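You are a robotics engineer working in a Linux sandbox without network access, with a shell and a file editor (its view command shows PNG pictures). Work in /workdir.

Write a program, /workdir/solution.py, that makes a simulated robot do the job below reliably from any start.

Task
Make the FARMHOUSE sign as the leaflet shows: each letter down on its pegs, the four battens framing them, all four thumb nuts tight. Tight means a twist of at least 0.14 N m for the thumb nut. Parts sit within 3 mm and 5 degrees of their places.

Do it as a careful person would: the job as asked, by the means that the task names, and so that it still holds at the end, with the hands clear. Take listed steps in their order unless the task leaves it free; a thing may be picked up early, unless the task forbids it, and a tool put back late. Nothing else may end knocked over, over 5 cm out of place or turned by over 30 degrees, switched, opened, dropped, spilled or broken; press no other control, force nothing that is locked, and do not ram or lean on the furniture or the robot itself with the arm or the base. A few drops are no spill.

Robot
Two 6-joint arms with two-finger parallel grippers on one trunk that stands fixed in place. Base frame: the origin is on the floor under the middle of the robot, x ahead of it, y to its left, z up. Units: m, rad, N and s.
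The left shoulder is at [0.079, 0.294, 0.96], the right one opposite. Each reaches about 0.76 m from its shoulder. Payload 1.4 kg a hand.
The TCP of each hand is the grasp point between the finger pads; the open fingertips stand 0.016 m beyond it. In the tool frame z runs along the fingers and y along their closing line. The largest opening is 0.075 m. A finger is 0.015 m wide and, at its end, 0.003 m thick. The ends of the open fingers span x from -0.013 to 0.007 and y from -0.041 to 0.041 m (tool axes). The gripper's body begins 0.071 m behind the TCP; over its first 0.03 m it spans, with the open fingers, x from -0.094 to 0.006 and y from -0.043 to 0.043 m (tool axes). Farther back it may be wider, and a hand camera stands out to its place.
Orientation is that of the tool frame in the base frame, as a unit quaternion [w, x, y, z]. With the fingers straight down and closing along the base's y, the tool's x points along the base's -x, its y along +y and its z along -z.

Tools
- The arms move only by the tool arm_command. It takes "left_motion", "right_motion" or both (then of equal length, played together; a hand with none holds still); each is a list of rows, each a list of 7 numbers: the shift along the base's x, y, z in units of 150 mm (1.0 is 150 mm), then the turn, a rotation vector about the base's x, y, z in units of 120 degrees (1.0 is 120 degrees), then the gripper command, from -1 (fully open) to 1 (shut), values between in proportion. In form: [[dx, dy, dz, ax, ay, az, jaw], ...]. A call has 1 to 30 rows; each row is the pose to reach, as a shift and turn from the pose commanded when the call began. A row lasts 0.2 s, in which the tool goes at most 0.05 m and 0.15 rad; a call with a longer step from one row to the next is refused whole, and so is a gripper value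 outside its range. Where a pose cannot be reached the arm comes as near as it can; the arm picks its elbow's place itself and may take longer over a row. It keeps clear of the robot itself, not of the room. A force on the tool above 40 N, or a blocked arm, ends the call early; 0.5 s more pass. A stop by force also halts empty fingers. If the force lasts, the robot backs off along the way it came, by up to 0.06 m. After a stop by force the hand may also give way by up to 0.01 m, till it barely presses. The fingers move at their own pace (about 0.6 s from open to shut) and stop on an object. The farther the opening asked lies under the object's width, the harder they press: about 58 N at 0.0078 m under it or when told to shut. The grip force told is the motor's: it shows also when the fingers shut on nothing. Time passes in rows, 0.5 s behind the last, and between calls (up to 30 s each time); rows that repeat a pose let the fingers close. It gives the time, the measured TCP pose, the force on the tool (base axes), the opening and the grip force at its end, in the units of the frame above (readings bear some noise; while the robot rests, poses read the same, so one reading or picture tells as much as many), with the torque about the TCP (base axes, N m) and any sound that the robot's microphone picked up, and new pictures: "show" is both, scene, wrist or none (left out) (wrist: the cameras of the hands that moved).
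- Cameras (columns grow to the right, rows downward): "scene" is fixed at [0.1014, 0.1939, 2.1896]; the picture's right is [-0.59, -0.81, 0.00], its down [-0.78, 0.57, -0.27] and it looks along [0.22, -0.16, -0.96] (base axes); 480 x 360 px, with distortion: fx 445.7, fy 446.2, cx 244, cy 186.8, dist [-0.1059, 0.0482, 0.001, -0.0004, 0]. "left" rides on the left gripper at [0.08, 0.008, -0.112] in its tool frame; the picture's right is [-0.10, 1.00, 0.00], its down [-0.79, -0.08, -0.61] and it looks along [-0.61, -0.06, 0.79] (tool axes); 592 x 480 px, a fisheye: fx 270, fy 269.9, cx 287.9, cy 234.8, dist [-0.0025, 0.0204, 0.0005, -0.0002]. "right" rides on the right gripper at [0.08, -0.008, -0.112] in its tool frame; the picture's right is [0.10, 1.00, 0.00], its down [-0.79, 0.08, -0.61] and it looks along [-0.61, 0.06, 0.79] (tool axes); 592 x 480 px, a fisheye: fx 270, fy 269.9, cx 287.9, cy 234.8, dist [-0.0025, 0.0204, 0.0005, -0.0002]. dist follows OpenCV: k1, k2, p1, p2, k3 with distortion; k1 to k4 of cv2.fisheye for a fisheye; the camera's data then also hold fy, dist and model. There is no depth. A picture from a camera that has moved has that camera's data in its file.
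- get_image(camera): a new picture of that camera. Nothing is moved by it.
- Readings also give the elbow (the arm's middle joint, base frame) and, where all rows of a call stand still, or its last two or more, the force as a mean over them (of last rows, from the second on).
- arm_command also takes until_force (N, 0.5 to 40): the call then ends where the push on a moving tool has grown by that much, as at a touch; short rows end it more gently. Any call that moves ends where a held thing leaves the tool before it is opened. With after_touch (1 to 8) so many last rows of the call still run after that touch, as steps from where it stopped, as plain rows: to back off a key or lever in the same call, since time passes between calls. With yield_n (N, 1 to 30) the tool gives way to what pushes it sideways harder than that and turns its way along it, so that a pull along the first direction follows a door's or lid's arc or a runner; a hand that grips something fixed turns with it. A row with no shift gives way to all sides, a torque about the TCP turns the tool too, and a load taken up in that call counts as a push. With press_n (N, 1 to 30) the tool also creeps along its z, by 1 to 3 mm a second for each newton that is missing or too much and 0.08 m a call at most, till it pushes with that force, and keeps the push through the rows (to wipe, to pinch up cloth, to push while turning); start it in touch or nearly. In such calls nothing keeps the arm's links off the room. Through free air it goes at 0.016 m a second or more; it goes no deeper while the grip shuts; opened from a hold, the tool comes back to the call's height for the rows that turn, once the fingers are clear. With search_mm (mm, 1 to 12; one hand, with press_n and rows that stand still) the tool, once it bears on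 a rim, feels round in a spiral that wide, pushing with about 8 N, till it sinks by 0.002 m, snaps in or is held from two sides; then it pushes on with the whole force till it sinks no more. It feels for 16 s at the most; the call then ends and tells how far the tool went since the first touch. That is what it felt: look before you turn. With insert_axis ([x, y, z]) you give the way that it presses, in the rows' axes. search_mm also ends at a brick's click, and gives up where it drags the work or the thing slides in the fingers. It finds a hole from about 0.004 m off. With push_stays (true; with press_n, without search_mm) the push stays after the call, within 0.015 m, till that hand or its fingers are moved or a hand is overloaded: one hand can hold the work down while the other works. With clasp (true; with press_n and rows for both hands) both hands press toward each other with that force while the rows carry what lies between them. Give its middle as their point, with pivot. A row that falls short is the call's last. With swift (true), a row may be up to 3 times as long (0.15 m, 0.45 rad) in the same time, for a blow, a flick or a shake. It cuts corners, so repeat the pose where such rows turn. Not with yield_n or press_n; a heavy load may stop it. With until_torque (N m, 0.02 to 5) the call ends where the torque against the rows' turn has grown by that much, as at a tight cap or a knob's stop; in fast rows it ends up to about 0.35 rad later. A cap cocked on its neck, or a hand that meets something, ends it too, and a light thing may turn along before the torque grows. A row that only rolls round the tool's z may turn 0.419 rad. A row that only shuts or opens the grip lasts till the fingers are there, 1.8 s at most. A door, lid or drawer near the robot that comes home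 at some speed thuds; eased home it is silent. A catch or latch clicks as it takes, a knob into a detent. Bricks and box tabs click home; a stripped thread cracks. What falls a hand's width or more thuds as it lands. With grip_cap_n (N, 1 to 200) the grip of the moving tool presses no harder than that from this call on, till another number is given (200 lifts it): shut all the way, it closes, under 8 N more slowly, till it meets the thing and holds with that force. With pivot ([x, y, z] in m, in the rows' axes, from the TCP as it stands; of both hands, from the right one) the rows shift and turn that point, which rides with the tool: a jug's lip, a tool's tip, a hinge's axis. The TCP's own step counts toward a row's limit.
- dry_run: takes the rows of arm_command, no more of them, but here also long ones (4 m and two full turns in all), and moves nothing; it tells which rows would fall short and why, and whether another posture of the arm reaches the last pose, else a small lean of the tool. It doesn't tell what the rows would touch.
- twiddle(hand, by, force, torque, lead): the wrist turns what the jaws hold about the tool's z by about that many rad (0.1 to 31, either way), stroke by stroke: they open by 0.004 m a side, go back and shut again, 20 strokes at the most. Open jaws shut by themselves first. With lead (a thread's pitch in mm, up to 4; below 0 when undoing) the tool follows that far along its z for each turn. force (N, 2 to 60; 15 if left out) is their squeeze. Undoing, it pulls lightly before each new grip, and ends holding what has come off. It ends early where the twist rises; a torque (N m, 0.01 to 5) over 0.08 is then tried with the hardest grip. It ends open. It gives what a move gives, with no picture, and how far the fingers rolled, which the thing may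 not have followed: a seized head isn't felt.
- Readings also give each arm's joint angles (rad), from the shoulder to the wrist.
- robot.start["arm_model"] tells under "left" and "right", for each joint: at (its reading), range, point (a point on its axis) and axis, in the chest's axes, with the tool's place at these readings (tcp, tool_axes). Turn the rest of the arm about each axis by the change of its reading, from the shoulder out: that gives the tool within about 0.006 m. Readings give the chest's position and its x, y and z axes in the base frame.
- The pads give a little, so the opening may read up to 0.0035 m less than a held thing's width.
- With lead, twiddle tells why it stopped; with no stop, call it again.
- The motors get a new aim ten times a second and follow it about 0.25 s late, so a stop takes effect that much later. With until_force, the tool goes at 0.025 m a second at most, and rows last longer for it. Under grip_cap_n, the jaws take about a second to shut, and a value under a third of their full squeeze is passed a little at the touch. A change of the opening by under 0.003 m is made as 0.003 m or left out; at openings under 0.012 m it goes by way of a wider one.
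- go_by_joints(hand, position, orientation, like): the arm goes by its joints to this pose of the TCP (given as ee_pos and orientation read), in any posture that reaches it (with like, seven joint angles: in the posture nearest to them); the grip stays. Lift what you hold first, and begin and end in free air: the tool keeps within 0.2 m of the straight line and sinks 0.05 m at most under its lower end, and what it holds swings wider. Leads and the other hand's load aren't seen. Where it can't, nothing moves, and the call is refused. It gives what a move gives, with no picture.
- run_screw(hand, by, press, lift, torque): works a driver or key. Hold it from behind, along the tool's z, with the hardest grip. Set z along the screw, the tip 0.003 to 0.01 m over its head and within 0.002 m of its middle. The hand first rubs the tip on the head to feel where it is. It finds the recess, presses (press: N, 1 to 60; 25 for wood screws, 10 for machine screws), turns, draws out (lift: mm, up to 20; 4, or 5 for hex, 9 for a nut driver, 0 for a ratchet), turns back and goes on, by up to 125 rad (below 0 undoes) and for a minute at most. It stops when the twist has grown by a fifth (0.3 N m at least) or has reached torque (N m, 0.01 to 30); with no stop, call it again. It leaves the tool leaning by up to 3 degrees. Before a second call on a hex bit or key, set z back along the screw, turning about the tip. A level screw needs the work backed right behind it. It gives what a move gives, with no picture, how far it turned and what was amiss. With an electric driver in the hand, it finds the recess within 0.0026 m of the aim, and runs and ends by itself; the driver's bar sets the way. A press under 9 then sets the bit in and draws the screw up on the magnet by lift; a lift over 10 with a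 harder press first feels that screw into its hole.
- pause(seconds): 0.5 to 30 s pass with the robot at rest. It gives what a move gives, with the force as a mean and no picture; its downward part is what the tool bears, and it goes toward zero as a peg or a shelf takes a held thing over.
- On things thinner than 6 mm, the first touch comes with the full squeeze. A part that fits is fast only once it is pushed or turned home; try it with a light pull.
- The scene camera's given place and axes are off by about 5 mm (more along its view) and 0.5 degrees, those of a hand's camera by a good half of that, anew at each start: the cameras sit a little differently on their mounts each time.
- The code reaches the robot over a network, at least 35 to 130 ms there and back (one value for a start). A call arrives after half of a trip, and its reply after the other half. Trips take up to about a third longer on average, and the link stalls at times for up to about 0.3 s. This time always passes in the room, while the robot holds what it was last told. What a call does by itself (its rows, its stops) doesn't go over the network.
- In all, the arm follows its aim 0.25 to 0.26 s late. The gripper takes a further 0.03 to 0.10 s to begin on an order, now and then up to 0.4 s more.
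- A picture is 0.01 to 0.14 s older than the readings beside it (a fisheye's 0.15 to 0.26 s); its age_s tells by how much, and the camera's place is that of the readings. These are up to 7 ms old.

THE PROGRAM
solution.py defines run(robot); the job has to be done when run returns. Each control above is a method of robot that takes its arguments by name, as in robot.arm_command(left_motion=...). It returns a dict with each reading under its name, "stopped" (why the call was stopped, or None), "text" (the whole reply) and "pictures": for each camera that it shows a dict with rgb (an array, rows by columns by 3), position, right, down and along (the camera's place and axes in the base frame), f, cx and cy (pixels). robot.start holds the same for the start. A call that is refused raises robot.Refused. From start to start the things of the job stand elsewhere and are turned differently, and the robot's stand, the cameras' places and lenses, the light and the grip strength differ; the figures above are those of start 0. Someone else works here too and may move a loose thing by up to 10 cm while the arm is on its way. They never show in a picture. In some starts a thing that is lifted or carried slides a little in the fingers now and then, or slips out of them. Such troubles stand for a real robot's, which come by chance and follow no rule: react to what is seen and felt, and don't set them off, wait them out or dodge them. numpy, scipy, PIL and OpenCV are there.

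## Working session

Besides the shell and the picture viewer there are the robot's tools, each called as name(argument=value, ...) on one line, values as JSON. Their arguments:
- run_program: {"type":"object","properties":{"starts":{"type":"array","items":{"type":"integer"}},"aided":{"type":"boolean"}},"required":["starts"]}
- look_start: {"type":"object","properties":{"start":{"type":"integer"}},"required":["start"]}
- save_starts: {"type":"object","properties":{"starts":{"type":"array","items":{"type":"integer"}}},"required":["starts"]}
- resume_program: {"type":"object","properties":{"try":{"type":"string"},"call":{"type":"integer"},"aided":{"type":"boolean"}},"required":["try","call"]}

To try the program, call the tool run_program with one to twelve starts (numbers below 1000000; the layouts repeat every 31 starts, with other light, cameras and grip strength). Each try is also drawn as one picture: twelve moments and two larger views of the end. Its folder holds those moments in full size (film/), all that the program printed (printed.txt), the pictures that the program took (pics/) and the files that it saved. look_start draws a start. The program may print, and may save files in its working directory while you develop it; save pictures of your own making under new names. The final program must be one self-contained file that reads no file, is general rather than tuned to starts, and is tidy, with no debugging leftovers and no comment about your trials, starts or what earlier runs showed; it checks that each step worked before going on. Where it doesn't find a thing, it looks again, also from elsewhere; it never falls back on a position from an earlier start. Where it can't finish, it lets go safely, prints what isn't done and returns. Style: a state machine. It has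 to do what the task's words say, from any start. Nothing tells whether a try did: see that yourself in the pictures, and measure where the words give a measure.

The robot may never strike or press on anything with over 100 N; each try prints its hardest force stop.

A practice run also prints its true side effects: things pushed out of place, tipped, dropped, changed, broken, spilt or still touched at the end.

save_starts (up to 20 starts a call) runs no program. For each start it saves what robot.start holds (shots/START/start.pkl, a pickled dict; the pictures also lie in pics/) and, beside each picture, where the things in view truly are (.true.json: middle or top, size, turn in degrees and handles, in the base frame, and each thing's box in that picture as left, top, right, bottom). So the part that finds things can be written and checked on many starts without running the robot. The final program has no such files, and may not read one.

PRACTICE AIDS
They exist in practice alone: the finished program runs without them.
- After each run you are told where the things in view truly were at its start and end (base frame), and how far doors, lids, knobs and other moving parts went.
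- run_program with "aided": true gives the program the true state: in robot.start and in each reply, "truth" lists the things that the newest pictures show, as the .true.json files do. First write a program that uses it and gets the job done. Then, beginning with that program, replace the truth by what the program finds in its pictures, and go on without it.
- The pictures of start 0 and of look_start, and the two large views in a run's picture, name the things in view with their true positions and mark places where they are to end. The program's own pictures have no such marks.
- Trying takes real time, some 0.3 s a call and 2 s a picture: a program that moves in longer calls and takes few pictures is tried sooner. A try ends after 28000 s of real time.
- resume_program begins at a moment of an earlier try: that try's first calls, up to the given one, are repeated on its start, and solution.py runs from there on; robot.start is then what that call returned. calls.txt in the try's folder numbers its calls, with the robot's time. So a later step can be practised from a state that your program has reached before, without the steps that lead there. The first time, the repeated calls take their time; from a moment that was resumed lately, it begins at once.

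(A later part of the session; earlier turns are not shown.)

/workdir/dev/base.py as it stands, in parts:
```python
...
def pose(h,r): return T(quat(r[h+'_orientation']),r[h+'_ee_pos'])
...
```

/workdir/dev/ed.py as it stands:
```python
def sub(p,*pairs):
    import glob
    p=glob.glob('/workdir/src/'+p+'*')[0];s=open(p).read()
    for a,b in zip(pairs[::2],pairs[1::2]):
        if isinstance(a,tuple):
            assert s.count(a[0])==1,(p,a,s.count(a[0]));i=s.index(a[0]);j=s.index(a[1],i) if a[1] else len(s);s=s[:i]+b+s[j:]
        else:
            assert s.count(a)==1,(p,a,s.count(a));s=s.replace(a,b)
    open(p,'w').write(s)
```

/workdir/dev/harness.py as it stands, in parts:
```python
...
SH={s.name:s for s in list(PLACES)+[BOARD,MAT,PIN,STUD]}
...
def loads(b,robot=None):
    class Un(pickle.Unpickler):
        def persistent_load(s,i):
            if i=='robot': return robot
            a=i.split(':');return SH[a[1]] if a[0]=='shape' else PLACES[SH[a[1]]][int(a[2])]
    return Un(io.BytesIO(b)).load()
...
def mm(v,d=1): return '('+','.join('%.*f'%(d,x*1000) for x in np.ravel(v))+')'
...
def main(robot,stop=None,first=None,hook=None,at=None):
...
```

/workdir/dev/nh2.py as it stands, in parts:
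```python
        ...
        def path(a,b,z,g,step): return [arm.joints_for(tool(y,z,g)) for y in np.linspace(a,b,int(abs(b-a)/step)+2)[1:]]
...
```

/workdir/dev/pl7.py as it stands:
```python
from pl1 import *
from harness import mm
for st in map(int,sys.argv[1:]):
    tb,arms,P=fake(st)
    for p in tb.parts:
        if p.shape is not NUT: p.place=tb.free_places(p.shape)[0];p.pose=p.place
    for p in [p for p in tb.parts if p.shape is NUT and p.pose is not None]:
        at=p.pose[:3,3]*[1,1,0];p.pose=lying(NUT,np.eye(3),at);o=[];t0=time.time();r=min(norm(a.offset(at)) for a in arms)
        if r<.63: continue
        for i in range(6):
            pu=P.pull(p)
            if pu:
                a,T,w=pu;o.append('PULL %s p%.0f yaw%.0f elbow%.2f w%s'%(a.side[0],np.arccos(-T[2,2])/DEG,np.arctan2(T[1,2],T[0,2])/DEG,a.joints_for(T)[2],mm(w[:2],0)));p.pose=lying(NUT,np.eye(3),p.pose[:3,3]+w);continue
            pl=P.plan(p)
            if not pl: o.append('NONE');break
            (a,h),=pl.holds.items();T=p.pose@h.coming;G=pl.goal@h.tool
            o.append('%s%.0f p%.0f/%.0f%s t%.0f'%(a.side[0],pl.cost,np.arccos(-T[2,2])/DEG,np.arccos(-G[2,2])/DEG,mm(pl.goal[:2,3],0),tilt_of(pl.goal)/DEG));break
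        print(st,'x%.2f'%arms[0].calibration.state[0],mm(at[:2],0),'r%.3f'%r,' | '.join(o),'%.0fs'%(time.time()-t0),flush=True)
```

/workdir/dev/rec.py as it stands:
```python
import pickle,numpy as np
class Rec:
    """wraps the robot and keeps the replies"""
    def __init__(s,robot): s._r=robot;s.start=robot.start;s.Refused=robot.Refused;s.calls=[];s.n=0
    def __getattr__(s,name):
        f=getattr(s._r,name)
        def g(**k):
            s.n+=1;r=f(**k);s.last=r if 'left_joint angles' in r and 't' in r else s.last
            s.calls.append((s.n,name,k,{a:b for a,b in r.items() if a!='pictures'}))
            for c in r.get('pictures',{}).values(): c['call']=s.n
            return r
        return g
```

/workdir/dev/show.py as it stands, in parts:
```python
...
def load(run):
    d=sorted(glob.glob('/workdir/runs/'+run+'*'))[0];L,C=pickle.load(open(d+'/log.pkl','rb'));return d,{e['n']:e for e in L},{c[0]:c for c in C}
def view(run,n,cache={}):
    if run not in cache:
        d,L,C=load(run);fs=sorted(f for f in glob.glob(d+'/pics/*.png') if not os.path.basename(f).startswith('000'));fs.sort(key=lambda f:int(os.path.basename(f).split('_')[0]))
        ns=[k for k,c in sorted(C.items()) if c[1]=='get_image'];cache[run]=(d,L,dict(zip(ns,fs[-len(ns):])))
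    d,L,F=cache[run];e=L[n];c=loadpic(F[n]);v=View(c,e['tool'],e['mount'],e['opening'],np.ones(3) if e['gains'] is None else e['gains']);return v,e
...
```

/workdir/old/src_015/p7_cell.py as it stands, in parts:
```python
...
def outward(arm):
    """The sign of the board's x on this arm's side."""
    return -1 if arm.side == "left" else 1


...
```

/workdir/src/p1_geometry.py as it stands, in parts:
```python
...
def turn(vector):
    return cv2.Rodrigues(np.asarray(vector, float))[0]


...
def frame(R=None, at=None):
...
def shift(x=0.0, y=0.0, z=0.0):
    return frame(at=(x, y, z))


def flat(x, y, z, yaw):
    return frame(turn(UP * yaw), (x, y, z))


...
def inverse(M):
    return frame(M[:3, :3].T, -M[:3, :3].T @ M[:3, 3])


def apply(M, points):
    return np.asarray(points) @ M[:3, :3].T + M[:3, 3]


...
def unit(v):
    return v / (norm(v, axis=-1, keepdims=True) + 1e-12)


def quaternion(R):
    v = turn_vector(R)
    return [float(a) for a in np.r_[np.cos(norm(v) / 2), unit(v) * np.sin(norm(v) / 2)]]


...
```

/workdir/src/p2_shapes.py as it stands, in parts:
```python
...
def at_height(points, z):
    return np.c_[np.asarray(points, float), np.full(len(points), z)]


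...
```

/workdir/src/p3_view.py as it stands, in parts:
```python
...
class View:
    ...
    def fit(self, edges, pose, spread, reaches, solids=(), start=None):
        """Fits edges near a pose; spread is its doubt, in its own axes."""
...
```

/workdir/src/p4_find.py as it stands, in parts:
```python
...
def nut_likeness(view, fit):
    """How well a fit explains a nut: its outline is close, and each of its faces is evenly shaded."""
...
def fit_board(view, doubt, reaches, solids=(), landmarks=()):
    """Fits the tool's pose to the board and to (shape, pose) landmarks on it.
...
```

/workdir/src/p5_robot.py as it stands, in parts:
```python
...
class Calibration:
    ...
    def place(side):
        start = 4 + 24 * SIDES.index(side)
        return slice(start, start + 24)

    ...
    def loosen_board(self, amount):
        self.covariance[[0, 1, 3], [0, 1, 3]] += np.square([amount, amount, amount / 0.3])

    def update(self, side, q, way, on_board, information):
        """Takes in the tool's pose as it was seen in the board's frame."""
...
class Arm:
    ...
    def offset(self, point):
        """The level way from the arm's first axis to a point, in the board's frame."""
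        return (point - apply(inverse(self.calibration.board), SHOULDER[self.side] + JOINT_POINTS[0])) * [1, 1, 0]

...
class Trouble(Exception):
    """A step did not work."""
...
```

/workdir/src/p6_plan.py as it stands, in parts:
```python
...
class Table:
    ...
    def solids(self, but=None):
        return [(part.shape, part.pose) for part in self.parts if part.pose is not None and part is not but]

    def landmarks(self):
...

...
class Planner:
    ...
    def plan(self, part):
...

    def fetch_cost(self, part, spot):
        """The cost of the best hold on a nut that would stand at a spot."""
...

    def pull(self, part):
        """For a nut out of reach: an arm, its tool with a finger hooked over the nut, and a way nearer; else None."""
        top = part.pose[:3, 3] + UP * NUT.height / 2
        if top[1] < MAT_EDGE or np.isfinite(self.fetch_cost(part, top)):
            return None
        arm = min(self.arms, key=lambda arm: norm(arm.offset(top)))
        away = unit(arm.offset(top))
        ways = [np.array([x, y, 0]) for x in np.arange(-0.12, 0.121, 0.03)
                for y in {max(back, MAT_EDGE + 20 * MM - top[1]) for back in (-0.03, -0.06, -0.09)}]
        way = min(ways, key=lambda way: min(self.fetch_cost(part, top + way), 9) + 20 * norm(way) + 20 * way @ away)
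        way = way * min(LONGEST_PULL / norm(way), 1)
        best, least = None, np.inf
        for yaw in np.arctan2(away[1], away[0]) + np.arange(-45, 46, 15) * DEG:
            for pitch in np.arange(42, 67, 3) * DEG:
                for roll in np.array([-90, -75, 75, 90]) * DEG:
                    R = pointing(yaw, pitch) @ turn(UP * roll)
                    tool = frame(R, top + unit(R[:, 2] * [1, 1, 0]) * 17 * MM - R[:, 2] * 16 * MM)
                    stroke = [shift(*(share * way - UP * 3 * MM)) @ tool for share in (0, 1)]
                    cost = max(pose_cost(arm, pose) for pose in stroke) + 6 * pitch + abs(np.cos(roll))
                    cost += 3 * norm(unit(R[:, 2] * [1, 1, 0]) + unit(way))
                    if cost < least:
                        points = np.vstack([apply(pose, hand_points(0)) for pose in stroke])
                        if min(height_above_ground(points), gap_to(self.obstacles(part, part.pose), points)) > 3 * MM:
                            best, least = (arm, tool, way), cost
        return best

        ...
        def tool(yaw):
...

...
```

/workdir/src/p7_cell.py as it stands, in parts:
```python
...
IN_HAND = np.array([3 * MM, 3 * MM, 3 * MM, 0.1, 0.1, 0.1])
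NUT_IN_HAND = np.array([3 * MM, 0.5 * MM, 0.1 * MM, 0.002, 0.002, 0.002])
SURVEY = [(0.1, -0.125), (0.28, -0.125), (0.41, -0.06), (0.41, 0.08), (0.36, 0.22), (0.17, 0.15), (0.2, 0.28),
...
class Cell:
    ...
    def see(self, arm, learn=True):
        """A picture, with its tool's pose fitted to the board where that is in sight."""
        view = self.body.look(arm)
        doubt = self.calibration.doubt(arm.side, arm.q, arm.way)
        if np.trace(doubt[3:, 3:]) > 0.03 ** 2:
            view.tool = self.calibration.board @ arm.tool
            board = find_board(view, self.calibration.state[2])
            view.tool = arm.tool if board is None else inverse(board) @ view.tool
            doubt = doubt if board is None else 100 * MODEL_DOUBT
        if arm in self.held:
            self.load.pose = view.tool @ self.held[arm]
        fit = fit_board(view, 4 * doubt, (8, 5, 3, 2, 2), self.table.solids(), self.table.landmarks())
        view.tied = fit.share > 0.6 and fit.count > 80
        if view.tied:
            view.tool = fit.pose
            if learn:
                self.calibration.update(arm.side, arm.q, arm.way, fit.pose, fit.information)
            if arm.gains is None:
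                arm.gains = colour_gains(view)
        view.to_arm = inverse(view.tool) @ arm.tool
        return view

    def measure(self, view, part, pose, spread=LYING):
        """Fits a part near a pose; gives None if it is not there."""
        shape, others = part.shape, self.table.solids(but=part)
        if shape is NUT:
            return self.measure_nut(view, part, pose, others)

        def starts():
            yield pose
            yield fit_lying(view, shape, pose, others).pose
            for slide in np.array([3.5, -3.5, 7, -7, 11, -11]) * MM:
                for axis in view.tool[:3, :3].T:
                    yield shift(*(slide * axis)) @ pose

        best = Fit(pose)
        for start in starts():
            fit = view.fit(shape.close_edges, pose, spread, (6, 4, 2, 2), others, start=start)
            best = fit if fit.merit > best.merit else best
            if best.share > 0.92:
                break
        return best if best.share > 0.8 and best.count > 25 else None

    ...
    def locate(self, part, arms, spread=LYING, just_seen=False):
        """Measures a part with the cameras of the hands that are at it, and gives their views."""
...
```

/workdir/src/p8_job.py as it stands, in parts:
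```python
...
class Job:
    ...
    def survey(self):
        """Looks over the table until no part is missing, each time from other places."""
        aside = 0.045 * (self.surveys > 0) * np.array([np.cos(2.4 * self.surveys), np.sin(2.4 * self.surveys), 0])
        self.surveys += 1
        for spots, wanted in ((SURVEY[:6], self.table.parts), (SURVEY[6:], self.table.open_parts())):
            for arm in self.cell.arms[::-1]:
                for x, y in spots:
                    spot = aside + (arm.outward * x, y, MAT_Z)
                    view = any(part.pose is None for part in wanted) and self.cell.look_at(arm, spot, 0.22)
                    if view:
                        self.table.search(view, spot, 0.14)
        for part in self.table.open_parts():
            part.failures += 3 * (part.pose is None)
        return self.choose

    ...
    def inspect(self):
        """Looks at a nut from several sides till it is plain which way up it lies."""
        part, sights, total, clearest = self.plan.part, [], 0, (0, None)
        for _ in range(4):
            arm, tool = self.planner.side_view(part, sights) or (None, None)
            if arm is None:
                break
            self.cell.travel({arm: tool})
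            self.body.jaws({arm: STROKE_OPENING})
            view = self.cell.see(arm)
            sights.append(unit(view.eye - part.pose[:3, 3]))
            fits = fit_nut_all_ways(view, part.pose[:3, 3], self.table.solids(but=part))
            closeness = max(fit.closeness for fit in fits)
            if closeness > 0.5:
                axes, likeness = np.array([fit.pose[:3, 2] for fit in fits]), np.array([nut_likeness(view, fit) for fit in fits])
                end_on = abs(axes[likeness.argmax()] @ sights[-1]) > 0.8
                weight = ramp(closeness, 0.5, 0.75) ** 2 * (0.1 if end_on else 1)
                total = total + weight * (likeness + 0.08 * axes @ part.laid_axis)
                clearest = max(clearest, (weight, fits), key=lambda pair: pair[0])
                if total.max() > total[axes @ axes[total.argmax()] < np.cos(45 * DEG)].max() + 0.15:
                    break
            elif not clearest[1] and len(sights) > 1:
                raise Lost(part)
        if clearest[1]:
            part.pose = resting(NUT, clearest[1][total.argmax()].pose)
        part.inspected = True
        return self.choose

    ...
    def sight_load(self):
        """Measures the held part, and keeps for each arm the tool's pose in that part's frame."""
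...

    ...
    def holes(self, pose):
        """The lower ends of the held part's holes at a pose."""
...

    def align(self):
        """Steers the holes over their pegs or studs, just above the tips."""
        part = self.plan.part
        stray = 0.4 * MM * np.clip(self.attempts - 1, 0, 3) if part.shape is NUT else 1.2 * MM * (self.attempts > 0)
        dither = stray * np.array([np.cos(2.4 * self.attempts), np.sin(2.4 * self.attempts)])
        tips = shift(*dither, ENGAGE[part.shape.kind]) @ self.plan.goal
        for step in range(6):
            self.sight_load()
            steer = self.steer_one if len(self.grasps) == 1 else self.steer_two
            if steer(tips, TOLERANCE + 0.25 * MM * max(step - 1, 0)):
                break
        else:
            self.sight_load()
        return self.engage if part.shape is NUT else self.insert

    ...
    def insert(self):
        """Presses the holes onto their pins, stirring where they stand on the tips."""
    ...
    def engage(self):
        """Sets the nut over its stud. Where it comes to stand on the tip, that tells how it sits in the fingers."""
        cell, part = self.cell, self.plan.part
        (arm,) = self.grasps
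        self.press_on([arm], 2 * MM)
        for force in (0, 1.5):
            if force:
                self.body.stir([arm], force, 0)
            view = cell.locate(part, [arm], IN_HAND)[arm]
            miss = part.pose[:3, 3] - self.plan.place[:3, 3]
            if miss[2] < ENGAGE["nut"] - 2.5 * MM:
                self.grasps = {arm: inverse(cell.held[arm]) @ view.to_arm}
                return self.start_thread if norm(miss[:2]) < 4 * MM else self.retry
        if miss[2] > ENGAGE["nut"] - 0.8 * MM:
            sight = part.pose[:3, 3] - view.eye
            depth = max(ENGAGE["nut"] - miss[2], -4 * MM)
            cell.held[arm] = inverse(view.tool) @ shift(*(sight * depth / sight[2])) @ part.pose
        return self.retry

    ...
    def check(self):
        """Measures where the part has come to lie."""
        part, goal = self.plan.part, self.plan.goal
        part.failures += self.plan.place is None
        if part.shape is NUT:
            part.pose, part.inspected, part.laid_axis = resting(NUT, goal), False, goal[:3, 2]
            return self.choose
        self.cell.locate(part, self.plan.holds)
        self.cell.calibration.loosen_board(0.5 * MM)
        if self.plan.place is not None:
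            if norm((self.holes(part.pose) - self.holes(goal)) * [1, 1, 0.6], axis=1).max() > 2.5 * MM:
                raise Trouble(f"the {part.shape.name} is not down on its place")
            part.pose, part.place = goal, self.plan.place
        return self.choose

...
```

```bash
cd /workdir/dev; cat > ck1.py <<'E'
from show import *
for run in sorted(os.path.basename(d) for d in glob.glob('/workdir/runs/027_*')):
    d,L,C=load(run)
    for n,e in L.items():
        if e['state']=='check' and e['fits'] and 'batten' in e['fits'][0][0]:
            name,p0,p=e['fits'][0];sh=SH[name];v,e=view(run,n)
            others=[(SH[a],b) for a,b in e['solids'] if not(a==name and norm(b[:3,3]-p0[:3,3])<.02)]
            goal=min((pl@flat(0,0,0,y) for pl in PLACES[sh] for y in(0,np.pi)),key=lambda g:norm(six(inverse(g)@p0)))
            h=at_height(sh.holes,-sh.height/2);h=h[norm(apply(goal,h)-v.tool[:3,3],axis=1)<.25];o=[]
            for sp in (LYING,np.array([1.5*MM]*3+[.004]*3),np.array([.5*MM]*3+[.002]*3)):
                f=v.fit(sh.close_edges,goal,sp,(6,4,2,2),others)
                o.append('%.2f %s'%(f.share,mm((apply(f.pose,h)-apply(goal,h)).mean(0))))
            print(run[4:],n,name[0],*['%-24s'%x for x in o])
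E
python3 ck1.py; sed -n 1,169p ../src/p3_view.py
```

```text
start31 369 s 0.90 (0.5,0.1,0.4)       0.90 (0.5,0.0,0.4)       0.89 (0.5,0.2,0.2)      
start31 399 s 0.92 (0.5,-1.0,1.5)      0.90 (0.5,-0.3,0.1)      0.88 (0.5,-0.2,-0.1)    
start31 433 l 1.00 (-0.0,-0.4,1.2)     1.00 (-0.0,-0.5,0.4)     1.00 (-0.0,-0.5,0.1)    
start31 434 l 1.00 (0.0,-0.0,0.0)      1.00 (0.0,0.1,0.0)       1.00 (0.0,0.1,0.0)      
start31 517 l 0.90 (1.0,1.6,2.9)       1.00 (-0.0,0.4,1.1)      1.00 (-0.0,0.2,0.2)     
start31 518 l 1.00 (-0.0,-0.8,-0.0)    1.00 (0.0,-0.8,0.1)      1.00 (0.0,-0.7,0.1)     
start32 414 s 0.92 (-1.8,2.1,-1.0)     0.93 (-1.8,1.8,-0.5)     0.92 (-1.7,1.5,0.2)     
start32 444 s 0.98 (-0.9,1.3,-0.9)     0.99 (-0.8,1.0,-0.5)     0.97 (-0.8,0.8,-0.1)    
start32 472 s 0.90 (1.0,0.1,-0.1)      0.91 (0.8,0.2,-0.2)      0.92 (0.7,0.1,-0.1)     
start32 525 l 1.00 (0.2,-0.9,-3.9)     1.00 (0.0,-0.5,-1.3)     1.00 (0.0,-0.3,-0.3)    
start32 526 l 1.00 (-0.1,-0.6,-1.5)    1.00 (-0.0,-0.5,-0.4)    1.00 (-0.0,-0.5,-0.1)   
start32 570 l 1.00 (-0.0,0.0,0.7)      1.00 (0.0,-0.0,0.1)      1.00 (0.0,-0.1,0.0)     
start32 571 l 1.00 (-0.1,-0.7,-1.5)    1.00 (-0.0,-0.6,-0.4)    1.00 (-0.0,-0.5,-0.0)   
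start32 652 l 1.00 (0.0,-0.4,-0.1)     1.00 (0.0,-0.3,-0.1)     1.00 (0.0,-0.2,-0.1)    
start32 653 l 1.00 (0.0,0.0,0.8)       1.00 (0.0,0.2,0.3)       1.00 (0.0,0.3,0.1)      
start35 319 s 0.89 (-0.4,0.7,0.2)      0.90 (-0.3,0.7,0.3)      0.89 (-0.3,0.6,0.3)     
start35 345 s 0.90 (1.4,0.6,-0.1)      0.90 (1.2,0.6,-0.0)      0.90 (1.2,0.5,0.2)      
start35 383 l 1.00 (0.0,0.6,-0.7)      1.00 (0.0,0.5,-0.1)      1.00 (0.0,0.5,-0.1)     
start35 384 l 1.00 (0.0,-0.2,0.7)      1.00 (0.0,-0.2,0.3)      1.00 (0.0,-0.1,0.1)     
start35 438 l 0.94 (-0.0,-1.0,2.3)     1.00 (-0.0,-0.5,1.2)     1.00 (-0.0,-0.5,0.3)    
start35 439 l 1.00 (-0.1,-0.9,0.7)     1.00 (0.0,-0.5,0.3)      1.00 (0.0,-0.4,0.1)     
start38 498 s 0.90 (-0.6,0.3,0.0)      0.90 (-0.4,0.2,0.1)      0.89 (-0.4,0.2,0.1)     
start38 524 s 0.96 (0.6,0.7,-0.2)      0.95 (0.4,0.8,-0.3)      0.93 (0.4,0.7,-0.0)     
start38 564 l 0.98 (0.0,0.1,-0.6)      0.98 (0.0,-0.0,-0.2)     0.98 (0.0,0.0,-0.0)     
start38 565 l 1.00 (-0.0,0.7,-1.1)     1.00 (-0.0,0.8,-0.4)     1.00 (-0.0,0.8,-0.1)    
start38 633 l 1.00 (-0.0,-0.2,-0.1)    1.00 (-0.0,-0.2,-0.0)    1.00 (-0.0,-0.2,0.0)    
start38 634 l 1.00 (0.0,-0.6,-0.5)     1.00 (-0.0,-0.5,-0.1)    1.00 (-0.0,-0.5,-0.0)   
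start41 351 s 0.85 (-1.3,0.9,-0.1)     0.87 (-1.2,0.8,0.1)      0.88 (-1.1,0.7,0.3)     
start41 376 s 0.93 (0.1,-1.4,0.8)      0.93 (0.0,-1.3,0.6)      0.93 (0.1,-0.9,-0.1)    
start41 474 l 0.90 (-0.3,1.2,3.0)      1.00 (-0.0,0.9,0.7)      1.00 (-0.0,0.8,0.1)     
start41 475 l 1.00 (0.0,-0.5,-0.3)     1.00 (0.0,-0.4,0.1)      1.00 (0.0,-0.3,0.1)     
start41 514 l 1.00 (0.0,-0.8,-1.0)     1.00 (0.0,-0.8,-0.5)     1.00 (0.0,-1.0,-0.1)    
start41 515 l 0.97 (0.7,-0.5,2.7)      1.00 (0.0,-0.5,0.6)      1.00 (0.0,-0.6,0.1)     
start46 336 s 0.94 (-1.7,1.6,-1.4)     0.95 (-1.6,0.9,-0.6)     0.93 (-1.5,0.4,0.1)     
start46 362 s 0.94 (-0.7,1.2,-0.6)     0.94 (-0.7,0.9,-0.1)     0.93 (-0.7,0.7,0.1)     
start46 386 s 0.91 (-0.7,0.2,-0.2)     0.91 (-0.6,0.2,-0.1)     0.91 (-0.6,0.1,-0.1)    
start46 422 l 1.00 (0.0,0.4,-0.3)      1.00 (0.0,0.4,-0.2)      1.00 (0.0,0.4,-0.1)     
start46 423 l 1.00 (-0.0,0.4,-1.6)     1.00 (-0.0,0.5,-0.4)     1.00 (-0.0,0.5,-0.1)    
start46 482 l 1.00 (0.1,-0.9,-2.6)     1.00 (0.0,-0.8,-0.1)     1.00 (-0.0,-0.6,0.1)    
start46 483 l 0.94 (0.9,2.9,2.4)       1.00 (0.0,0.4,0.2)       1.00 (0.0,0.4,0.0)      
start49 334 s 0.94 (-0.5,-0.0,1.3)     0.92 (-0.5,0.6,0.4)      0.92 (-0.5,0.6,0.2)     
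start49 400 s 0.89 (-0.7,1.4,-0.9)     0.89 (-0.7,0.8,-0.4)     0.88 (-0.6,0.3,0.1)     
start49 434 l 0.93 (1.1,0.2,-1.2)      1.00 (-0.0,0.2,0.1)      1.00 (0.0,0.1,0.0)      
start49 435 l 1.00 (0.0,-0.9,-0.5)     1.00 (-0.0,-1.0,-0.1)    1.00 (-0.0,-0.9,0.0)    
start49 514 l 0.94 (-0.5,0.1,5.0)      1.00 (-0.0,-1.0,1.0)     1.00 (-0.0,-1.0,0.3)    
start49 515 l 1.00 (0.0,0.3,0.1)       1.00 (0.0,0.3,0.0)       1.00 (-0.0,0.3,-0.0)    
start49 555 l 0.91 (1.8,-2.5,3.5)      0.98 (0.3,-0.4,1.3)      1.00 (-0.0,-0.4,0.3)    
start49 556 l 1.00 (0.0,0.2,0.4)       1.00 (0.0,0.2,0.1)       1.00 (0.0,0.2,0.0)      
start49 599 l 1.00 (0.2,0.0,-3.6)      1.00 (0.0,-0.0,0.1)      1.00 (0.0,-0.0,0.0)     
start49 600 l 1.00 (-0.0,-1.0,-1.5)    1.00 (-0.0,-1.1,-0.5)    1.00 (-0.0,-1.0,-0.1)   
start55 376 s 0.88 (-0.0,0.4,0.2)      0.85 (-0.1,0.5,-0.1)     0.89 (-0.2,0.5,-0.0)    
start55 408 s 0.88 (-0.9,0.4,-0.2)     0.89 (-0.7,0.2,0.2)      0.89 (-0.7,0.2,0.2)     
start55 443 l 1.00 (0.1,0.1,-1.5)      1.00 (0.0,0.1,-0.5)      1.00 (0.0,0.1,-0.1)     
start55 444 l 1.00 (-0.0,-0.3,-1.0)    1.00 (-0.0,-0.3,-0.3)    1.00 (-0.0,-0.2,-0.1)   
start55 518 l 1.00 (0.1,-0.4,-2.0)     1.00 (-0.0,-0.4,0.1)     1.00 (-0.0,-0.3,0.1)    
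start55 519 l 0.91 (0.3,0.4,1.2)       1.00 (0.0,-0.4,0.5)      1.00 (0.0,-0.3,0.1)     
start55 554 l 1.00 (0.0,-0.3,0.0)      1.00 (-0.0,-0.3,0.2)     1.00 (-0.0,-0.2,0.0)    
start55 555 l 0.96 (-0.0,-3.0,0.5)     1.00 (0.0,-0.6,0.5)      1.00 (0.0,-0.5,0.1)     
# ---------------------------------------------------------------- pictures

def sample(image, pixels):
    grid = pixels.astype(np.float32).reshape(len(pixels), -1, 2)
    values = cv2.remap(image, grid[..., 0], grid[..., 1], cv2.INTER_CUBIC)
    return values.reshape(pixels.shape[:-1] + image.shape[2:])


class Fit:
    """A pose found in a picture, with the share of its edges that agree and their number."""

    def __init__(self, pose, share=0.0, count=0, information=None, closeness=0.0):
        self.pose, self.share, self.count, self.information = pose, share, count, information
        self.closeness = closeness

    @property
    def merit(self):
        """Edges that agree, less twice those that do not."""
        return self.count * (3 - 2 / max(self.share, 0.01))


class View:
    """A picture of a hand camera, with the pose of the tool that carries the camera."""

    def __init__(self, picture, tool, mount, opening, gains):
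        self.lens = picture
        self.tool, self.mount, self.opening = tool, mount, opening
        self.rgb = cv2.GaussianBlur(np.asarray(picture["rgb"], np.float32), (0, 0), 0.6) * np.float32(gains)
        self.level = cv2.GaussianBlur(self.rgb.mean(2), (0, 0), 1.5) + 15

    @property
    def camera(self):
        return self.tool @ self.mount

    @property
    def eye(self):
        return self.camera[:3, 3]

    def project(self, points):
        """Pixels of points in the camera's frame."""
        k = self.lens["dist"]
        off = np.hypot(points[..., 0], points[..., 1]) + 1e-12
        angle = np.arctan2(off, points[..., 2])
        a2 = angle * angle
        scale = angle * (1 + a2 * (k[0] + a2 * (k[1] + a2 * (k[2] + a2 * k[3])))) / off
        return np.stack([points[..., 0] * scale * self.lens["f"] + self.lens["cx"],
                         points[..., 1] * scale * self.lens["fy"] + self.lens["cy"]], -1)

    def pixels(self, points):
        return self.project(apply(inverse(self.camera), points))

    def inside(self, pixels, margin=4):
        rows, columns = self.rgb.shape[:2]
        u, v = pixels[..., 0], pixels[..., 1]
        return ((u > margin) & (u < columns - margin) & (v > margin) & (v < rows - margin)
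                & (np.hypot(u - self.lens["cx"], v - self.lens["cy"]) < 1.11 * self.lens["f"] - margin))

    def past_fingers(self, points, margin=0.01):
        """Which points, in the tool's frame, the hand does not hide."""
        eye = self.mount[:3, 3]

        def bearing(p):
            d = p - eye
            return np.arctan2(-d[..., 0], d[..., 2]), d[..., 1] / (np.hypot(d[..., 0], d[..., 2]) + 1e-9)

        ahead, across = bearing(points)
        free = ahead < 50 * DEG
        for sign in (1, -1):
            lines = [bearing((line * MM + [0, self.opening / 2, 0]) * [1, sign, 1])
                     for line in (FINGER_BACK, FINGER_PAD, FINGER_BACK * [1, 0, 1])]
            spans = np.array([np.interp(ahead, *line) for line in lines])
            beyond = np.maximum(sign * points[..., 1], sign * eye[1]) > self.opening / 2 - 2 * MM
            free &= ~(beyond & (ahead > lines[0][0][0] - margin) & (across > spans.min(0) - margin)
                      & (across < spans.max(0) + margin))
        return free

    def shows(self, points, solids=()):
        """Which points lie in the picture, hidden neither by the hand nor by (shape, pose) solids."""
        seen = self.inside(self.pixels(points)) & self.past_fingers(apply(inverse(self.tool), points))
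        for shape, pose in solids:
            which = np.flatnonzero(seen)
            start, eye = apply(inverse(pose), points[which]), apply(inverse(pose), self.eye)
            way = unit(eye - start)
            reach = shape.radius + shape.height
            near = norm(np.cross(start, way), axis=1) < reach
            which, start, way = which[near], start[near], way[near]
            rise = np.where(np.abs(way[:, 2]) < 0.2, 0.2, way[:, 2])
            heights = np.linspace(-0.5, 0.5, 9) * shape.height
            along = np.maximum((heights - start[:, 2:]) / rise[:, None], 0)
            seen[which] = shape.gap(start[:, None] + along[..., None] * way[:, None]).min(1) > 1.5 * MM
        return seen

    def visible_edges(self, edges, pose, solids=()):
        """The edges of a thing at a pose that are in sight; edges is a function of the eye's place."""
        own = edges(apply(inverse(pose), self.eye))
        return own[self.shows(apply(pose, own[:, :3]), solids)]

    def search(self, edges, X, reach):
        """Looks across each edge, at X in the camera's frame, for the step in its channel."""
        points = apply(X, edges[:, :3])
        at = self.project(points)
        along = unit(self.project(points + 1e-4 * edges[:, 3:6] @ X[:3, :3].T) - at)
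        across = np.c_[-along[:, 1], along[:, 0]]
        steps = np.arange(-reach - 1.5, reach + 1.6, 0.5)
        lines = at[:, None] + steps[None, :, None] * across[:, None]
        colours = sum(sample(self.rgb, lines + offset * along[:, None]) for offset in (-1, 0, 1)) / 3
        change, steps = colours[:, 4:] - colours[:, :-4], steps[2:-2]
        channels = edges[:, 6].astype(int)
        slope = np.einsum("nsc,nc->ns", change, CHANNELS[channels])
        slope[channels == ANY] = norm(change[channels == ANY] @ ANY_CHANGE.T, axis=2)
        peak = (slope[:, 1:-1] >= slope[:, :-2]) & (slope[:, 1:-1] >= slope[:, 2:])
        merit = np.where(peak, slope[:, 1:-1], 0) * np.exp(-0.5 * (steps[1:-1] / reach) ** 2)
        best, row = merit.argmax(1) + 1, np.arange(len(edges))
        a, b, c = slope[row, best - 1], slope[row, best], slope[row, best + 1]
        offset = steps[best] + np.clip(0.25 * (a - c) / np.minimum(a - 2 * b + c, -1e-6), -0.5, 0.5)
        found = at + offset[:, None] * across
        contrast = b / np.maximum(sample(self.level, found[:, None])[:, 0], 15)
        weight = np.clip(contrast / 0.12, 0, 1) * (contrast > 0.04) * peak[row, best - 1] * self.inside(found)
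        return found, across, weight

    def align(self, edges, X, prior, reaches, start=None):
        """Moves edges from X in the camera's frame onto the picture; prior weighs the move."""
        pose = X if start is None else start
        if len(edges) < 8:
            return Fit(pose, information=np.zeros((6, 6)))
        points = edges[:, :3]
        families = edges[:, 6:7] == np.unique(edges[:, 6])
        swell = np.zeros(families.shape[1])
        stiffness = np.diag(np.r_[np.zeros(6), np.full(len(swell), 4.0)])
        stiffness[:6, :6] = prior
        for reach in reaches:
            found, across, weight = self.search(edges, pose, reach)
            for step in range(3):
                seen = apply(pose, points)
                at = self.project(seen)
                slopes = np.stack([((self.project(seen + 1e-5 * axis) - at) * across).sum(1) / 1e-5
                                   for axis in pose[:3, :3].T], 1)
                J = np.c_[slopes, np.cross(points, slopes), families]
                error = ((found - at) * across).sum(1) - families @ swell
                spread = max(0.4, 0.35 * reach * 0.65 ** step)
                w = weight / (1 + (error / spread) ** 2) ** 1.5 / max(0.7, spread) ** 2
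                H = J.T @ (J * w[:, None])
                d = np.linalg.solve(H + stiffness, J.T @ (w * error) - stiffness @ np.r_[six(inverse(X) @ pose), swell])
                pose, swell = pose @ small(d), swell + d[6:]
        agree = (np.abs(error) < 0.9) & (weight > 0)
        information = H[:6, :6] - H[:6, 6:] @ np.linalg.solve((H + stiffness)[6:, 6:], H[6:, :6])
        return Fit(pose, agree.mean(), int(agree.sum()), information, np.mean(weight / (1 + (error / 0.5) ** 2)))

    def fit(self, edges, pose, spread, reaches, solids=(), start=None):
        """Fits edges near a pose; spread is its doubt, in its own axes."""
        to_camera = inverse(self.camera)
        prior = np.diag(1 / np.square(spread))
        fit = Fit(pose if start is None else start)
        for part in (reaches[:-2], reaches[-2:]):
            if len(part):
                shown = self.visible_edges(edges, fit.pose, solids)
                fit = self.align(shown, to_camera @ pose, prior, part, to_camera @ fit.pose)
                fit.pose = self.camera @ fit.pose
        return fit

    def from_above(self, xs, ys, z):
        """The picture laid onto a level grid, and where that grid is in sight."""
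        x, y = np.meshgrid(xs, ys)
        points = np.stack([x, y, np.full_like(x, z)], -1)
        pixels = self.pixels(points)
        seen = self.inside(pixels) & self.past_fingers(apply(inverse(self.tool), points), 0.02)
        return sample(self.rgb, pixels), seen
```

```bash
cd /workdir/dev; cp -r ../src ../old/src_029; cat > x21.py <<'E'
from ed import sub
sub('p1','''def quaternion(R):''','''def spiral(count):
    """Level points that cover the plane evenly, from the middle outward."""
    return np.sqrt(count) * np.array([np.cos(2.4 * count), np.sin(2.4 * count), 0])


def quaternion(R):''')
sub('p7','''NUT_IN_HAND =''','''ON_STUDS = np.array([1.5 * MM, 1.5 * MM, 1.5 * MM, 0.004, 0.004, 0.004])
NUT_IN_HAND =''',
('''        if arm in self.held:
            self.load.pose = view.tool''','''        if view.tied:'''),'''        fit = self.tie(arm, view, doubt)
        if not view.tied and arm.gains is not None and (np.abs(view.tool[:3, 3]) < (0.33, 0.09, 0.1)).all():
            fit = self.find_pushed_board(arm, view)
''',
'''    def measure(self, view, part, pose, spread=LYING):''','''    def tie(self, arm, view, doubt, reaches=(8, 5, 3, 2, 2)):
        if arm in self.held:
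            self.load.pose = view.tool @ self.held[arm]
        fit = fit_board(view, 4 * doubt, reaches, self.table.solids(), self.table.landmarks())
        view.tied = fit.share > 0.6 and fit.count > 80
        return fit

    def find_pushed_board(self, arm, view):
        """Fits a board that has been pushed aside, from guesses ever farther out; loose parts have stayed behind."""
        before = self.calibration.board
        self.calibration.loosen_board(7 * MM)
        doubt = self.calibration.doubt(arm.side, arm.q, arm.way)
        for count in range(150):
            view.tool = shift(*(5 * MM * spiral(count))) @ arm.tool
            fit = self.tie(arm, view, doubt, (8, 8, 6, 4, 3, 2, 2))
            if fit.share > 0.8 and fit.count > 150:
                self.calibration.loosen_board(30 * MM)
                self.calibration.update(arm.side, arm.q, arm.way, fit.pose, fit.information)
                for part in self.table.parts:
                    if part.pose is not None and part.place is None:
                        part.pose = inverse(self.calibration.board) @ before @ part.pose
                return fit
        raise Trouble("the board does not show where it should be")

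    def measure(self, view, part, pose, spread=LYING):''')
sub('p8','''        aside = 0.045 * (self.surveys > 0) * np.array([np.cos(2.4 * self.surveys), np.sin(2.4 * self.surveys), 0])
''','''        aside = 0.045 * unit(spiral(self.surveys))
''',
'''        dither = stray * np.array([np.cos(2.4 * self.attempts), np.sin(2.4 * self.attempts)])
        tips = shift(*dither, ENGAGE[part.shape.kind]) @ self.plan.goal
        for step in range(6):
            self.sight_load()
''','''        tips = shift(*(stray * unit(spiral(self.attempts)) + UP * ENGAGE[part.shape.kind])) @ self.plan.goal
        for step in range(6):
            self.sight_load()
            miss = part.pose[:3, 3] - tips[:3, 3]
            if part.shape is NUT and self.attempts and not step and miss[2] < 0.5 * MM and norm(miss[:2]) < 4 * MM:
                self.pinned = set(self.grasps)
                break
''',
'''        """Steers the holes over their pegs or studs, just above the tips."""''',
'''        """Steers the holes over their pegs or studs, just above the tips. A nut that did not come up is on its stud."""''',
'''            if miss[2] < ENGAGE["nut"] - 2.5 * MM:
''','''            if miss[2] < ENGAGE["nut"] - 2.5 * MM or self.pinned:
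''',
'''                return self.start_thread if norm(miss[:2]) < 4 * MM else self.retry
''','''                return self.start_thread if norm(miss[:2]) < 4 * MM or self.pinned else self.retry
''',
'''max(ENGAGE["nut"] - miss[2], -4 * MM)''','''max(ENGAGE["nut"] - miss[2], -8 * MM)''',
'''        self.cell.locate(part, self.plan.holds)
        self.cell.calibration.loosen_board(0.5 * MM)
        if self.plan.place is not None:
            if norm((self.holes(part.pose) - self.holes(goal)) * [1, 1, 0.6], axis=1).max() > 2.5 * MM:
''','''        on_studs = self.plan.place is not None and isinstance(part.shape, Batten)
        self.cell.locate(part, self.plan.holds, ON_STUDS if on_studs else LYING)
        self.cell.calibration.loosen_board(0.5 * MM)
        if self.plan.place is not None:
            if norm((self.holes(part.pose) - self.holes(goal)) * [1, 1, 0.6], axis=1).max() > (2.5 + on_studs) * MM:
''',
'''                axes, likeness = np.array([fit.pose[:3, 2] for fit in fits]), np.array([nut_likeness(view, fit) for fit in fits])
''','''                axes = np.array([fit.pose[:3, 2] for fit in fits])
                likeness = np.array([nut_likeness(view, fit) for fit in fits])
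''')
sub('p6',('''        way = min(ways, key=lambda way: min(self.fetch_cost''','''        best, least = None, np.inf
        for yaw in np.arctan2(away'''),'''
        def cost_of(way):
            ends = [min(self.fetch_cost(part, top + way + (aside, 4 * MM, 0)), 9) for aside in (-12 * MM, 12 * MM)]
            return np.mean(ends) + 20 * norm(way) + 20 * way @ away

        way = min((way for way in ways if norm(way) > 10 * MM), key=cost_of)
        if way @ away > -10 * MM and cost_of(way) >= 9:
            return None
        way = way * min(LONGEST_PULL / norm(way), 1)
''')
E
python3 x21.py; cd ..; python3 dev/lint.py; cat dev/j1.py; cat dev/dv.py | head -40
```

```text
unused []
unknown attrs set()
long [(1585, 136)]
from dv import *
from harness import loads,mm
def job(run,n=None):
    d=sorted(glob.glob('/workdir/runs/'+run+'*'))[0];C=pickle.load(open(d+'/ck.pkl','rb'));n=n or max(C);return loads(C[n][3])
if __name__=='__main__':
  for r in('019_start0','019_start2','019_start8','019_start3','019_start5'):
    j=job(r);print(r)
    for p in j.table.open_parts():
        print(' ',p.shape.name,p.pose is not None and (mm(p.pose[:3,3]),yaw_of(p.pose)/DEG,tilt_of(p.pose)/DEG),p.failures)
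        if p.pose is None: continue
        pk=list(j.planner.picks(p,p.pose));print('   picks',[[(a.side[0],len(o),round(o[0][0],1),round(o[0][1].lean/DEG)) for a,o in x.items()] for x in pk])
        for x in pk[:1]:
            for goal,pl in j.planner.goals(p.shape):
                print('   put',mm(goal[:3,3]),[(a.side[0],min(j.planner.put_cost(a,p,goal,h.tool,h.width) for c,h in o),min(pose_cost(a,goal@h.tool) for c,h in o)) for a,o in x.items()])
    print('  nuts',[mm(p.pose[:3,3],0) for p in j.table.parts if p.shape is NUT and p.pose is not None])
import glob,pickle,json,sys,time
for _f in sorted(glob.glob('/workdir/src/p[0-9]*.py')): exec(compile(open(_f).read(),_f,'exec'))
from base import save,gam,loadpic,truth,campose
np.set_printoptions(precision=4,suppress=True,linewidth=170)
def draw(view,items,s=2,crop=None,g=0.7):
    im=cv2.resize(gam(np.asarray(view.lens['rgb']),g),None,fx=s,fy=s,interpolation=cv2.INTER_CUBIC)
    for pts,col in items:
        for u in view.pixels(pts):
            if abs(u).max()<2000: cv2.circle(im,tuple((((u+.5)*s-.5)*4).round().astype(int)),3,col,-1,cv2.LINE_AA,2)
    if crop is not None:
        u=view.pixels(np.asarray(crop[0],float));im=cv2.getRectSubPix(im,crop[1],(float(u[0]*s),float(u[1]*s)))
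    return im
def tile(ims,n):
    ims=list(ims)+[ims[0]*0]*(-len(ims)%n);return np.vstack([np.hstack(ims[i:i+n]) for i in range(0,len(ims),n)])
```

```bash
cd /workdir/dev; cat > pb1.py <<'E'
from show import *
import collections
from harness import loads
if len(sys.argv)<2:
  for d in sorted(glob.glob('/workdir/runs/02[79]_*')):
    d,L,C=load(os.path.basename(d))
    o=[(n,e['state'],mm(e['model'][:3,3],0)) for n,e in L.items() if not e['tied'] and (np.abs(e['model'][:3,3])<(.33,.09,.1)).all()]
    print(os.path.basename(d),len(o),collections.Counter(x[1] for x in o),o[:2])
else:
    run=sys.argv[1];d,L,C=load(run);CK=pickle.load(open(d+'/ck.pkl','rb'))
    for n in map(int,sys.argv[2:]):
        k=max(c for c in CK if c<n);j=loads(CK[k][3]);v,e=view(run,n);arm=j.body.arms[e['side']];arm.q=e['q'];arm.command=e['cmd'];arm.opening=e['opening']
        v.tool=arm.tool;b=j.cell.calibration.state[:4].copy();t0=time.time()
        try: f=j.cell.find_pushed_board(arm,v);print(n,f.share,f.count,j.cell.calibration.state[:4]-b,time.time()-t0,j.cell.calibration.state[:4])
        except Trouble as t: print(n,t,time.time()-t0)
E
python3 pb1.py; python3 pb1.py 029_start48 273 275 283;python3 pb1.py 027_start49 1180 1184
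```

```text
027_start31 0 Counter() []
027_start32 0 Counter() []
027_start35 0 Counter() []
027_start38 8 Counter({'inspect': 8}) [(871, 'inspect', '(185,-83,49)'), (881, 'inspect', '(187,-84,50)')]
027_start41 1 Counter({'inspect': 1}) [(824, 'inspect', '(-267,80,45)')]
027_start46 1 Counter({'inspect': 1}) [(1033, 'inspect', '(-294,-77,47)')]
027_start49 28 Counter({'inspect': 15, 'survey': 5, 'align': 4, 'seek': 4}) [(1180, 'align', '(-290,59,51)'), (1182, 'align', '(-291,66,46)')]
027_start55 5 Counter({'inspect': 5}) [(1810, 'inspect', '(-312,-69,52)'), (1821, 'inspect', '(-312,-68,45)')]
029_start33 0 Counter() []
029_start36 0 Counter() []
029_start39 0 Counter() []
029_start40 0 Counter() []
029_start44 0 Counter() []
029_start45 0 Counter() []
029_start47 0 Counter() []
029_start48 80 Counter({'align': 50, 'engage': 16, 'approach': 6, 'inspect': 5, 'carry': 3}) [(144, 'align', '(-285,-62,57)'), (164, 'align', '(-289,-60,57)')]
029_start52 0 Counter() []
029_start54 0 Counter() []
029_start57 0 Counter() []
029_start58 0 Counter() []
273 the board does not show where it should be 3.699930191040039
275 the board does not show where it should be 3.5086991786956787
283 the board does not show where it should be 3.1750011444091797
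1180 0.9624060150375939 256 [ 0.0106 -0.0015 -0.     -0.0337] 0.7783050537109375 [ 0.4254 -0.0378  0.7502 -1.6212]
1184 0.9595141700404858 237 [ 0.0103 -0.0013 -0.     -0.0344] 0.7870938777923584 [ 0.4251 -0.0376  0.7502 -1.6219]
```

```bash
cd /workdir/dev; cat > x22.py <<'E'
from ed import sub
sub('p7',('''    def find_pushed_board''','''    def measure(self, view, part, pose, spread=LYING):'''),'''    def find_pushed_board(self, arm, view):
        """Fits a board that has been pushed aside, from guesses ever farther out; loose parts have stayed behind."""
        calibration, before = self.calibration, self.calibration.board
        covariance = calibration.covariance.copy()
        calibration.loosen_board(7 * MM)
        doubt = calibration.doubt(arm.side, arm.q, arm.way)
        for count in range(450):
            yaw = (count % 3 - 1) * 0.3 * DEG * np.sqrt(count)
            view.tool = frame(turn(UP * yaw) @ arm.tool[:3, :3], arm.tool[:3, 3] + 3.5 * MM * spiral(count))
            fit = self.tie(arm, view, doubt, (8, 8, 6, 4, 3, 2, 2))
            if fit.share > 0.8 and fit.count > 150:
                calibration.loosen_board(30 * MM)
                calibration.update(arm.side, arm.q, arm.way, fit.pose, fit.information)
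                for part in self.table.parts:
                    if part.pose is not None and part.place is None:
                        part.pose = inverse(calibration.board) @ before @ part.pose
                return fit
        calibration.covariance, view.tool, view.tied = covariance, arm.tool, False
        return None

''')
sub('p8','''            miss = part.pose[:3, 3] - self.plan.place[:3, 3]
            if miss[2] < ENGAGE''','''            if not view.tied:
                raise Trouble("the board does not show where it should be")
            miss = part.pose[:3, 3] - self.plan.place[:3, 3]
            if miss[2] < ENGAGE''')
E
python3 x22.py; sed -i 's/try: f=j.cell.find_pushed_board(arm,v);print(n,f.share,f.count,/try: f=j.cell.find_pushed_board(arm,v);print(n,f and (f.share,f.count),/' pb1.py; python3 pb1.py 029_start48 273 275 283;python3 pb1.py 027_start49 1180 1184; cat ../src/p*.py | sed -n 1585p;  python3 lint.py
```

```text
273 (np.float64(0.8022922636103151), 280) [-0.0268  0.0681  0.0002 -0.0248] 9.661044359207153 [ 0.4364  0.0277  0.7526 -1.5992]
275 None [0. 0. 0. 0.] 10.603529930114746 [ 0.4632 -0.0404  0.7523 -1.5744]
283 None [0. 0. 0. 0.] 8.764978885650635 [ 0.4632 -0.0404  0.7523 -1.5744]
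1180 (np.float64(0.9766536964980544), 251) [ 0.0106 -0.0015 -0.     -0.0337] 0.7117302417755127 [ 0.4254 -0.0378  0.7502 -1.6212]
1184 (np.float64(0.975), 234) [ 0.0104 -0.0013 -0.     -0.0343] 0.7055153846740723 [ 0.4252 -0.0376  0.7502 -1.6218]
                             else self.holds(arm, shape, pose, lean))
unused []
unknown attrs set()
long [(1585, 136)]
```

```bash
cd /workdir; awk 'length>132{print FILENAME": "FNR": "$0}' src/p*.py; cat > solution.py <<'E'
import sys,time
sys.path.insert(0,'/workdir/dev')
import harness
T0=time.time()
def run(robot): harness.main(robot,stop=lambda j,n: n=='choose' and time.time()-T0>6000)
E
cat dev/nh4.py | head -30; cd dev; python3 pl7.py 23 5 9
```

```text
src/p6_plan.py: 306:             far = shape is NUT and part.failures > 3 and pitches is FETCHING_PITCHES and 0.65 < norm(team[0].offset(pose[:3, 3])) < 0.78
from dv import *
from harness import note,mm,ST
import dv
def logways():
    f0=dv.fit_nut_all_ways
    def f(view,c,solids=()):
        fits=f0(view,c,solids)
        if ST[0]=='inspect':
            cl=np.array([nut_likeness(view,x) for x in fits]);cl-=cl.max()
            note('    ways a%.0f'%(np.arccos(unit(view.eye-c)[2])/DEG),mm(c,0),'c%.2f'%max(x.closeness for x in fits),'%.2f'%cl[0],*['%.2f@%d'%(cl[1+18*i:19+18*i].max(),20*cl[1+18*i:19+18*i].argmax()) for i in range(3)],'%.2f'%cl[-1])
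        return fits
    dv.fit_nut_all_ways=f
def hook(job,R):
    job.wake();job.calibrate();job.survey()
    def op(s): return [p for p in s.parts if p.shape is NUT and not(p.inspected and tilt_of(p.pose)<.3) and p.failures<5]
    Table.open_parts=op
    def tighten(s): return None
    Job.tighten=tighten
    job.run(job.choose)
23 x0.52 (-238,260) r0.729 PULL l p60 yaw72 elbow-0.90 w(-60,-45) | PULL l p51 yaw62 elbow-0.68 w(-30,-22) | l3 p47/47(-372,-110) t0 8s
23 x0.52 (291,226) r0.672 r3 p47/47(372,-110) t0 1s
5 x0.51 (-369,223) r0.688 PULL l p48 yaw82 elbow-0.68 w(0,-30) | l2 p47/47(-372,-110) t0 3s
5 x0.51 (313,270) r0.715 PULL r p60 yaw91 elbow-0.81 w(0,-75) | r1 p47/47(372,-110) t0 6s
9 x0.51 (-308,272) r0.719 PULL l p60 yaw73 elbow-0.76 w(-27,-70) | l1 p47/47(-372,-110) t0 6s
```

```bash
cd /workdir/dev; python3 - <<'E'
from ed import sub
sub('p6','''            far = shape is NUT and part.failures > 3 and pitches is FETCHING_PITCHES and 0.65 < norm(team[0].offset(pose[:3, 3])) < 0.78
''','''            far = pitches is FETCHING_PITCHES and part.failures > 3 and 0.65 < norm(team[0].offset(pose[:3, 3])) < 0.78
''')
E
python3 lint.py; cd ..; python3 -c "
import sys;sys.path.insert(0,'dev');import harness"
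```

```text
unused []
unknown attrs set()
long []
```

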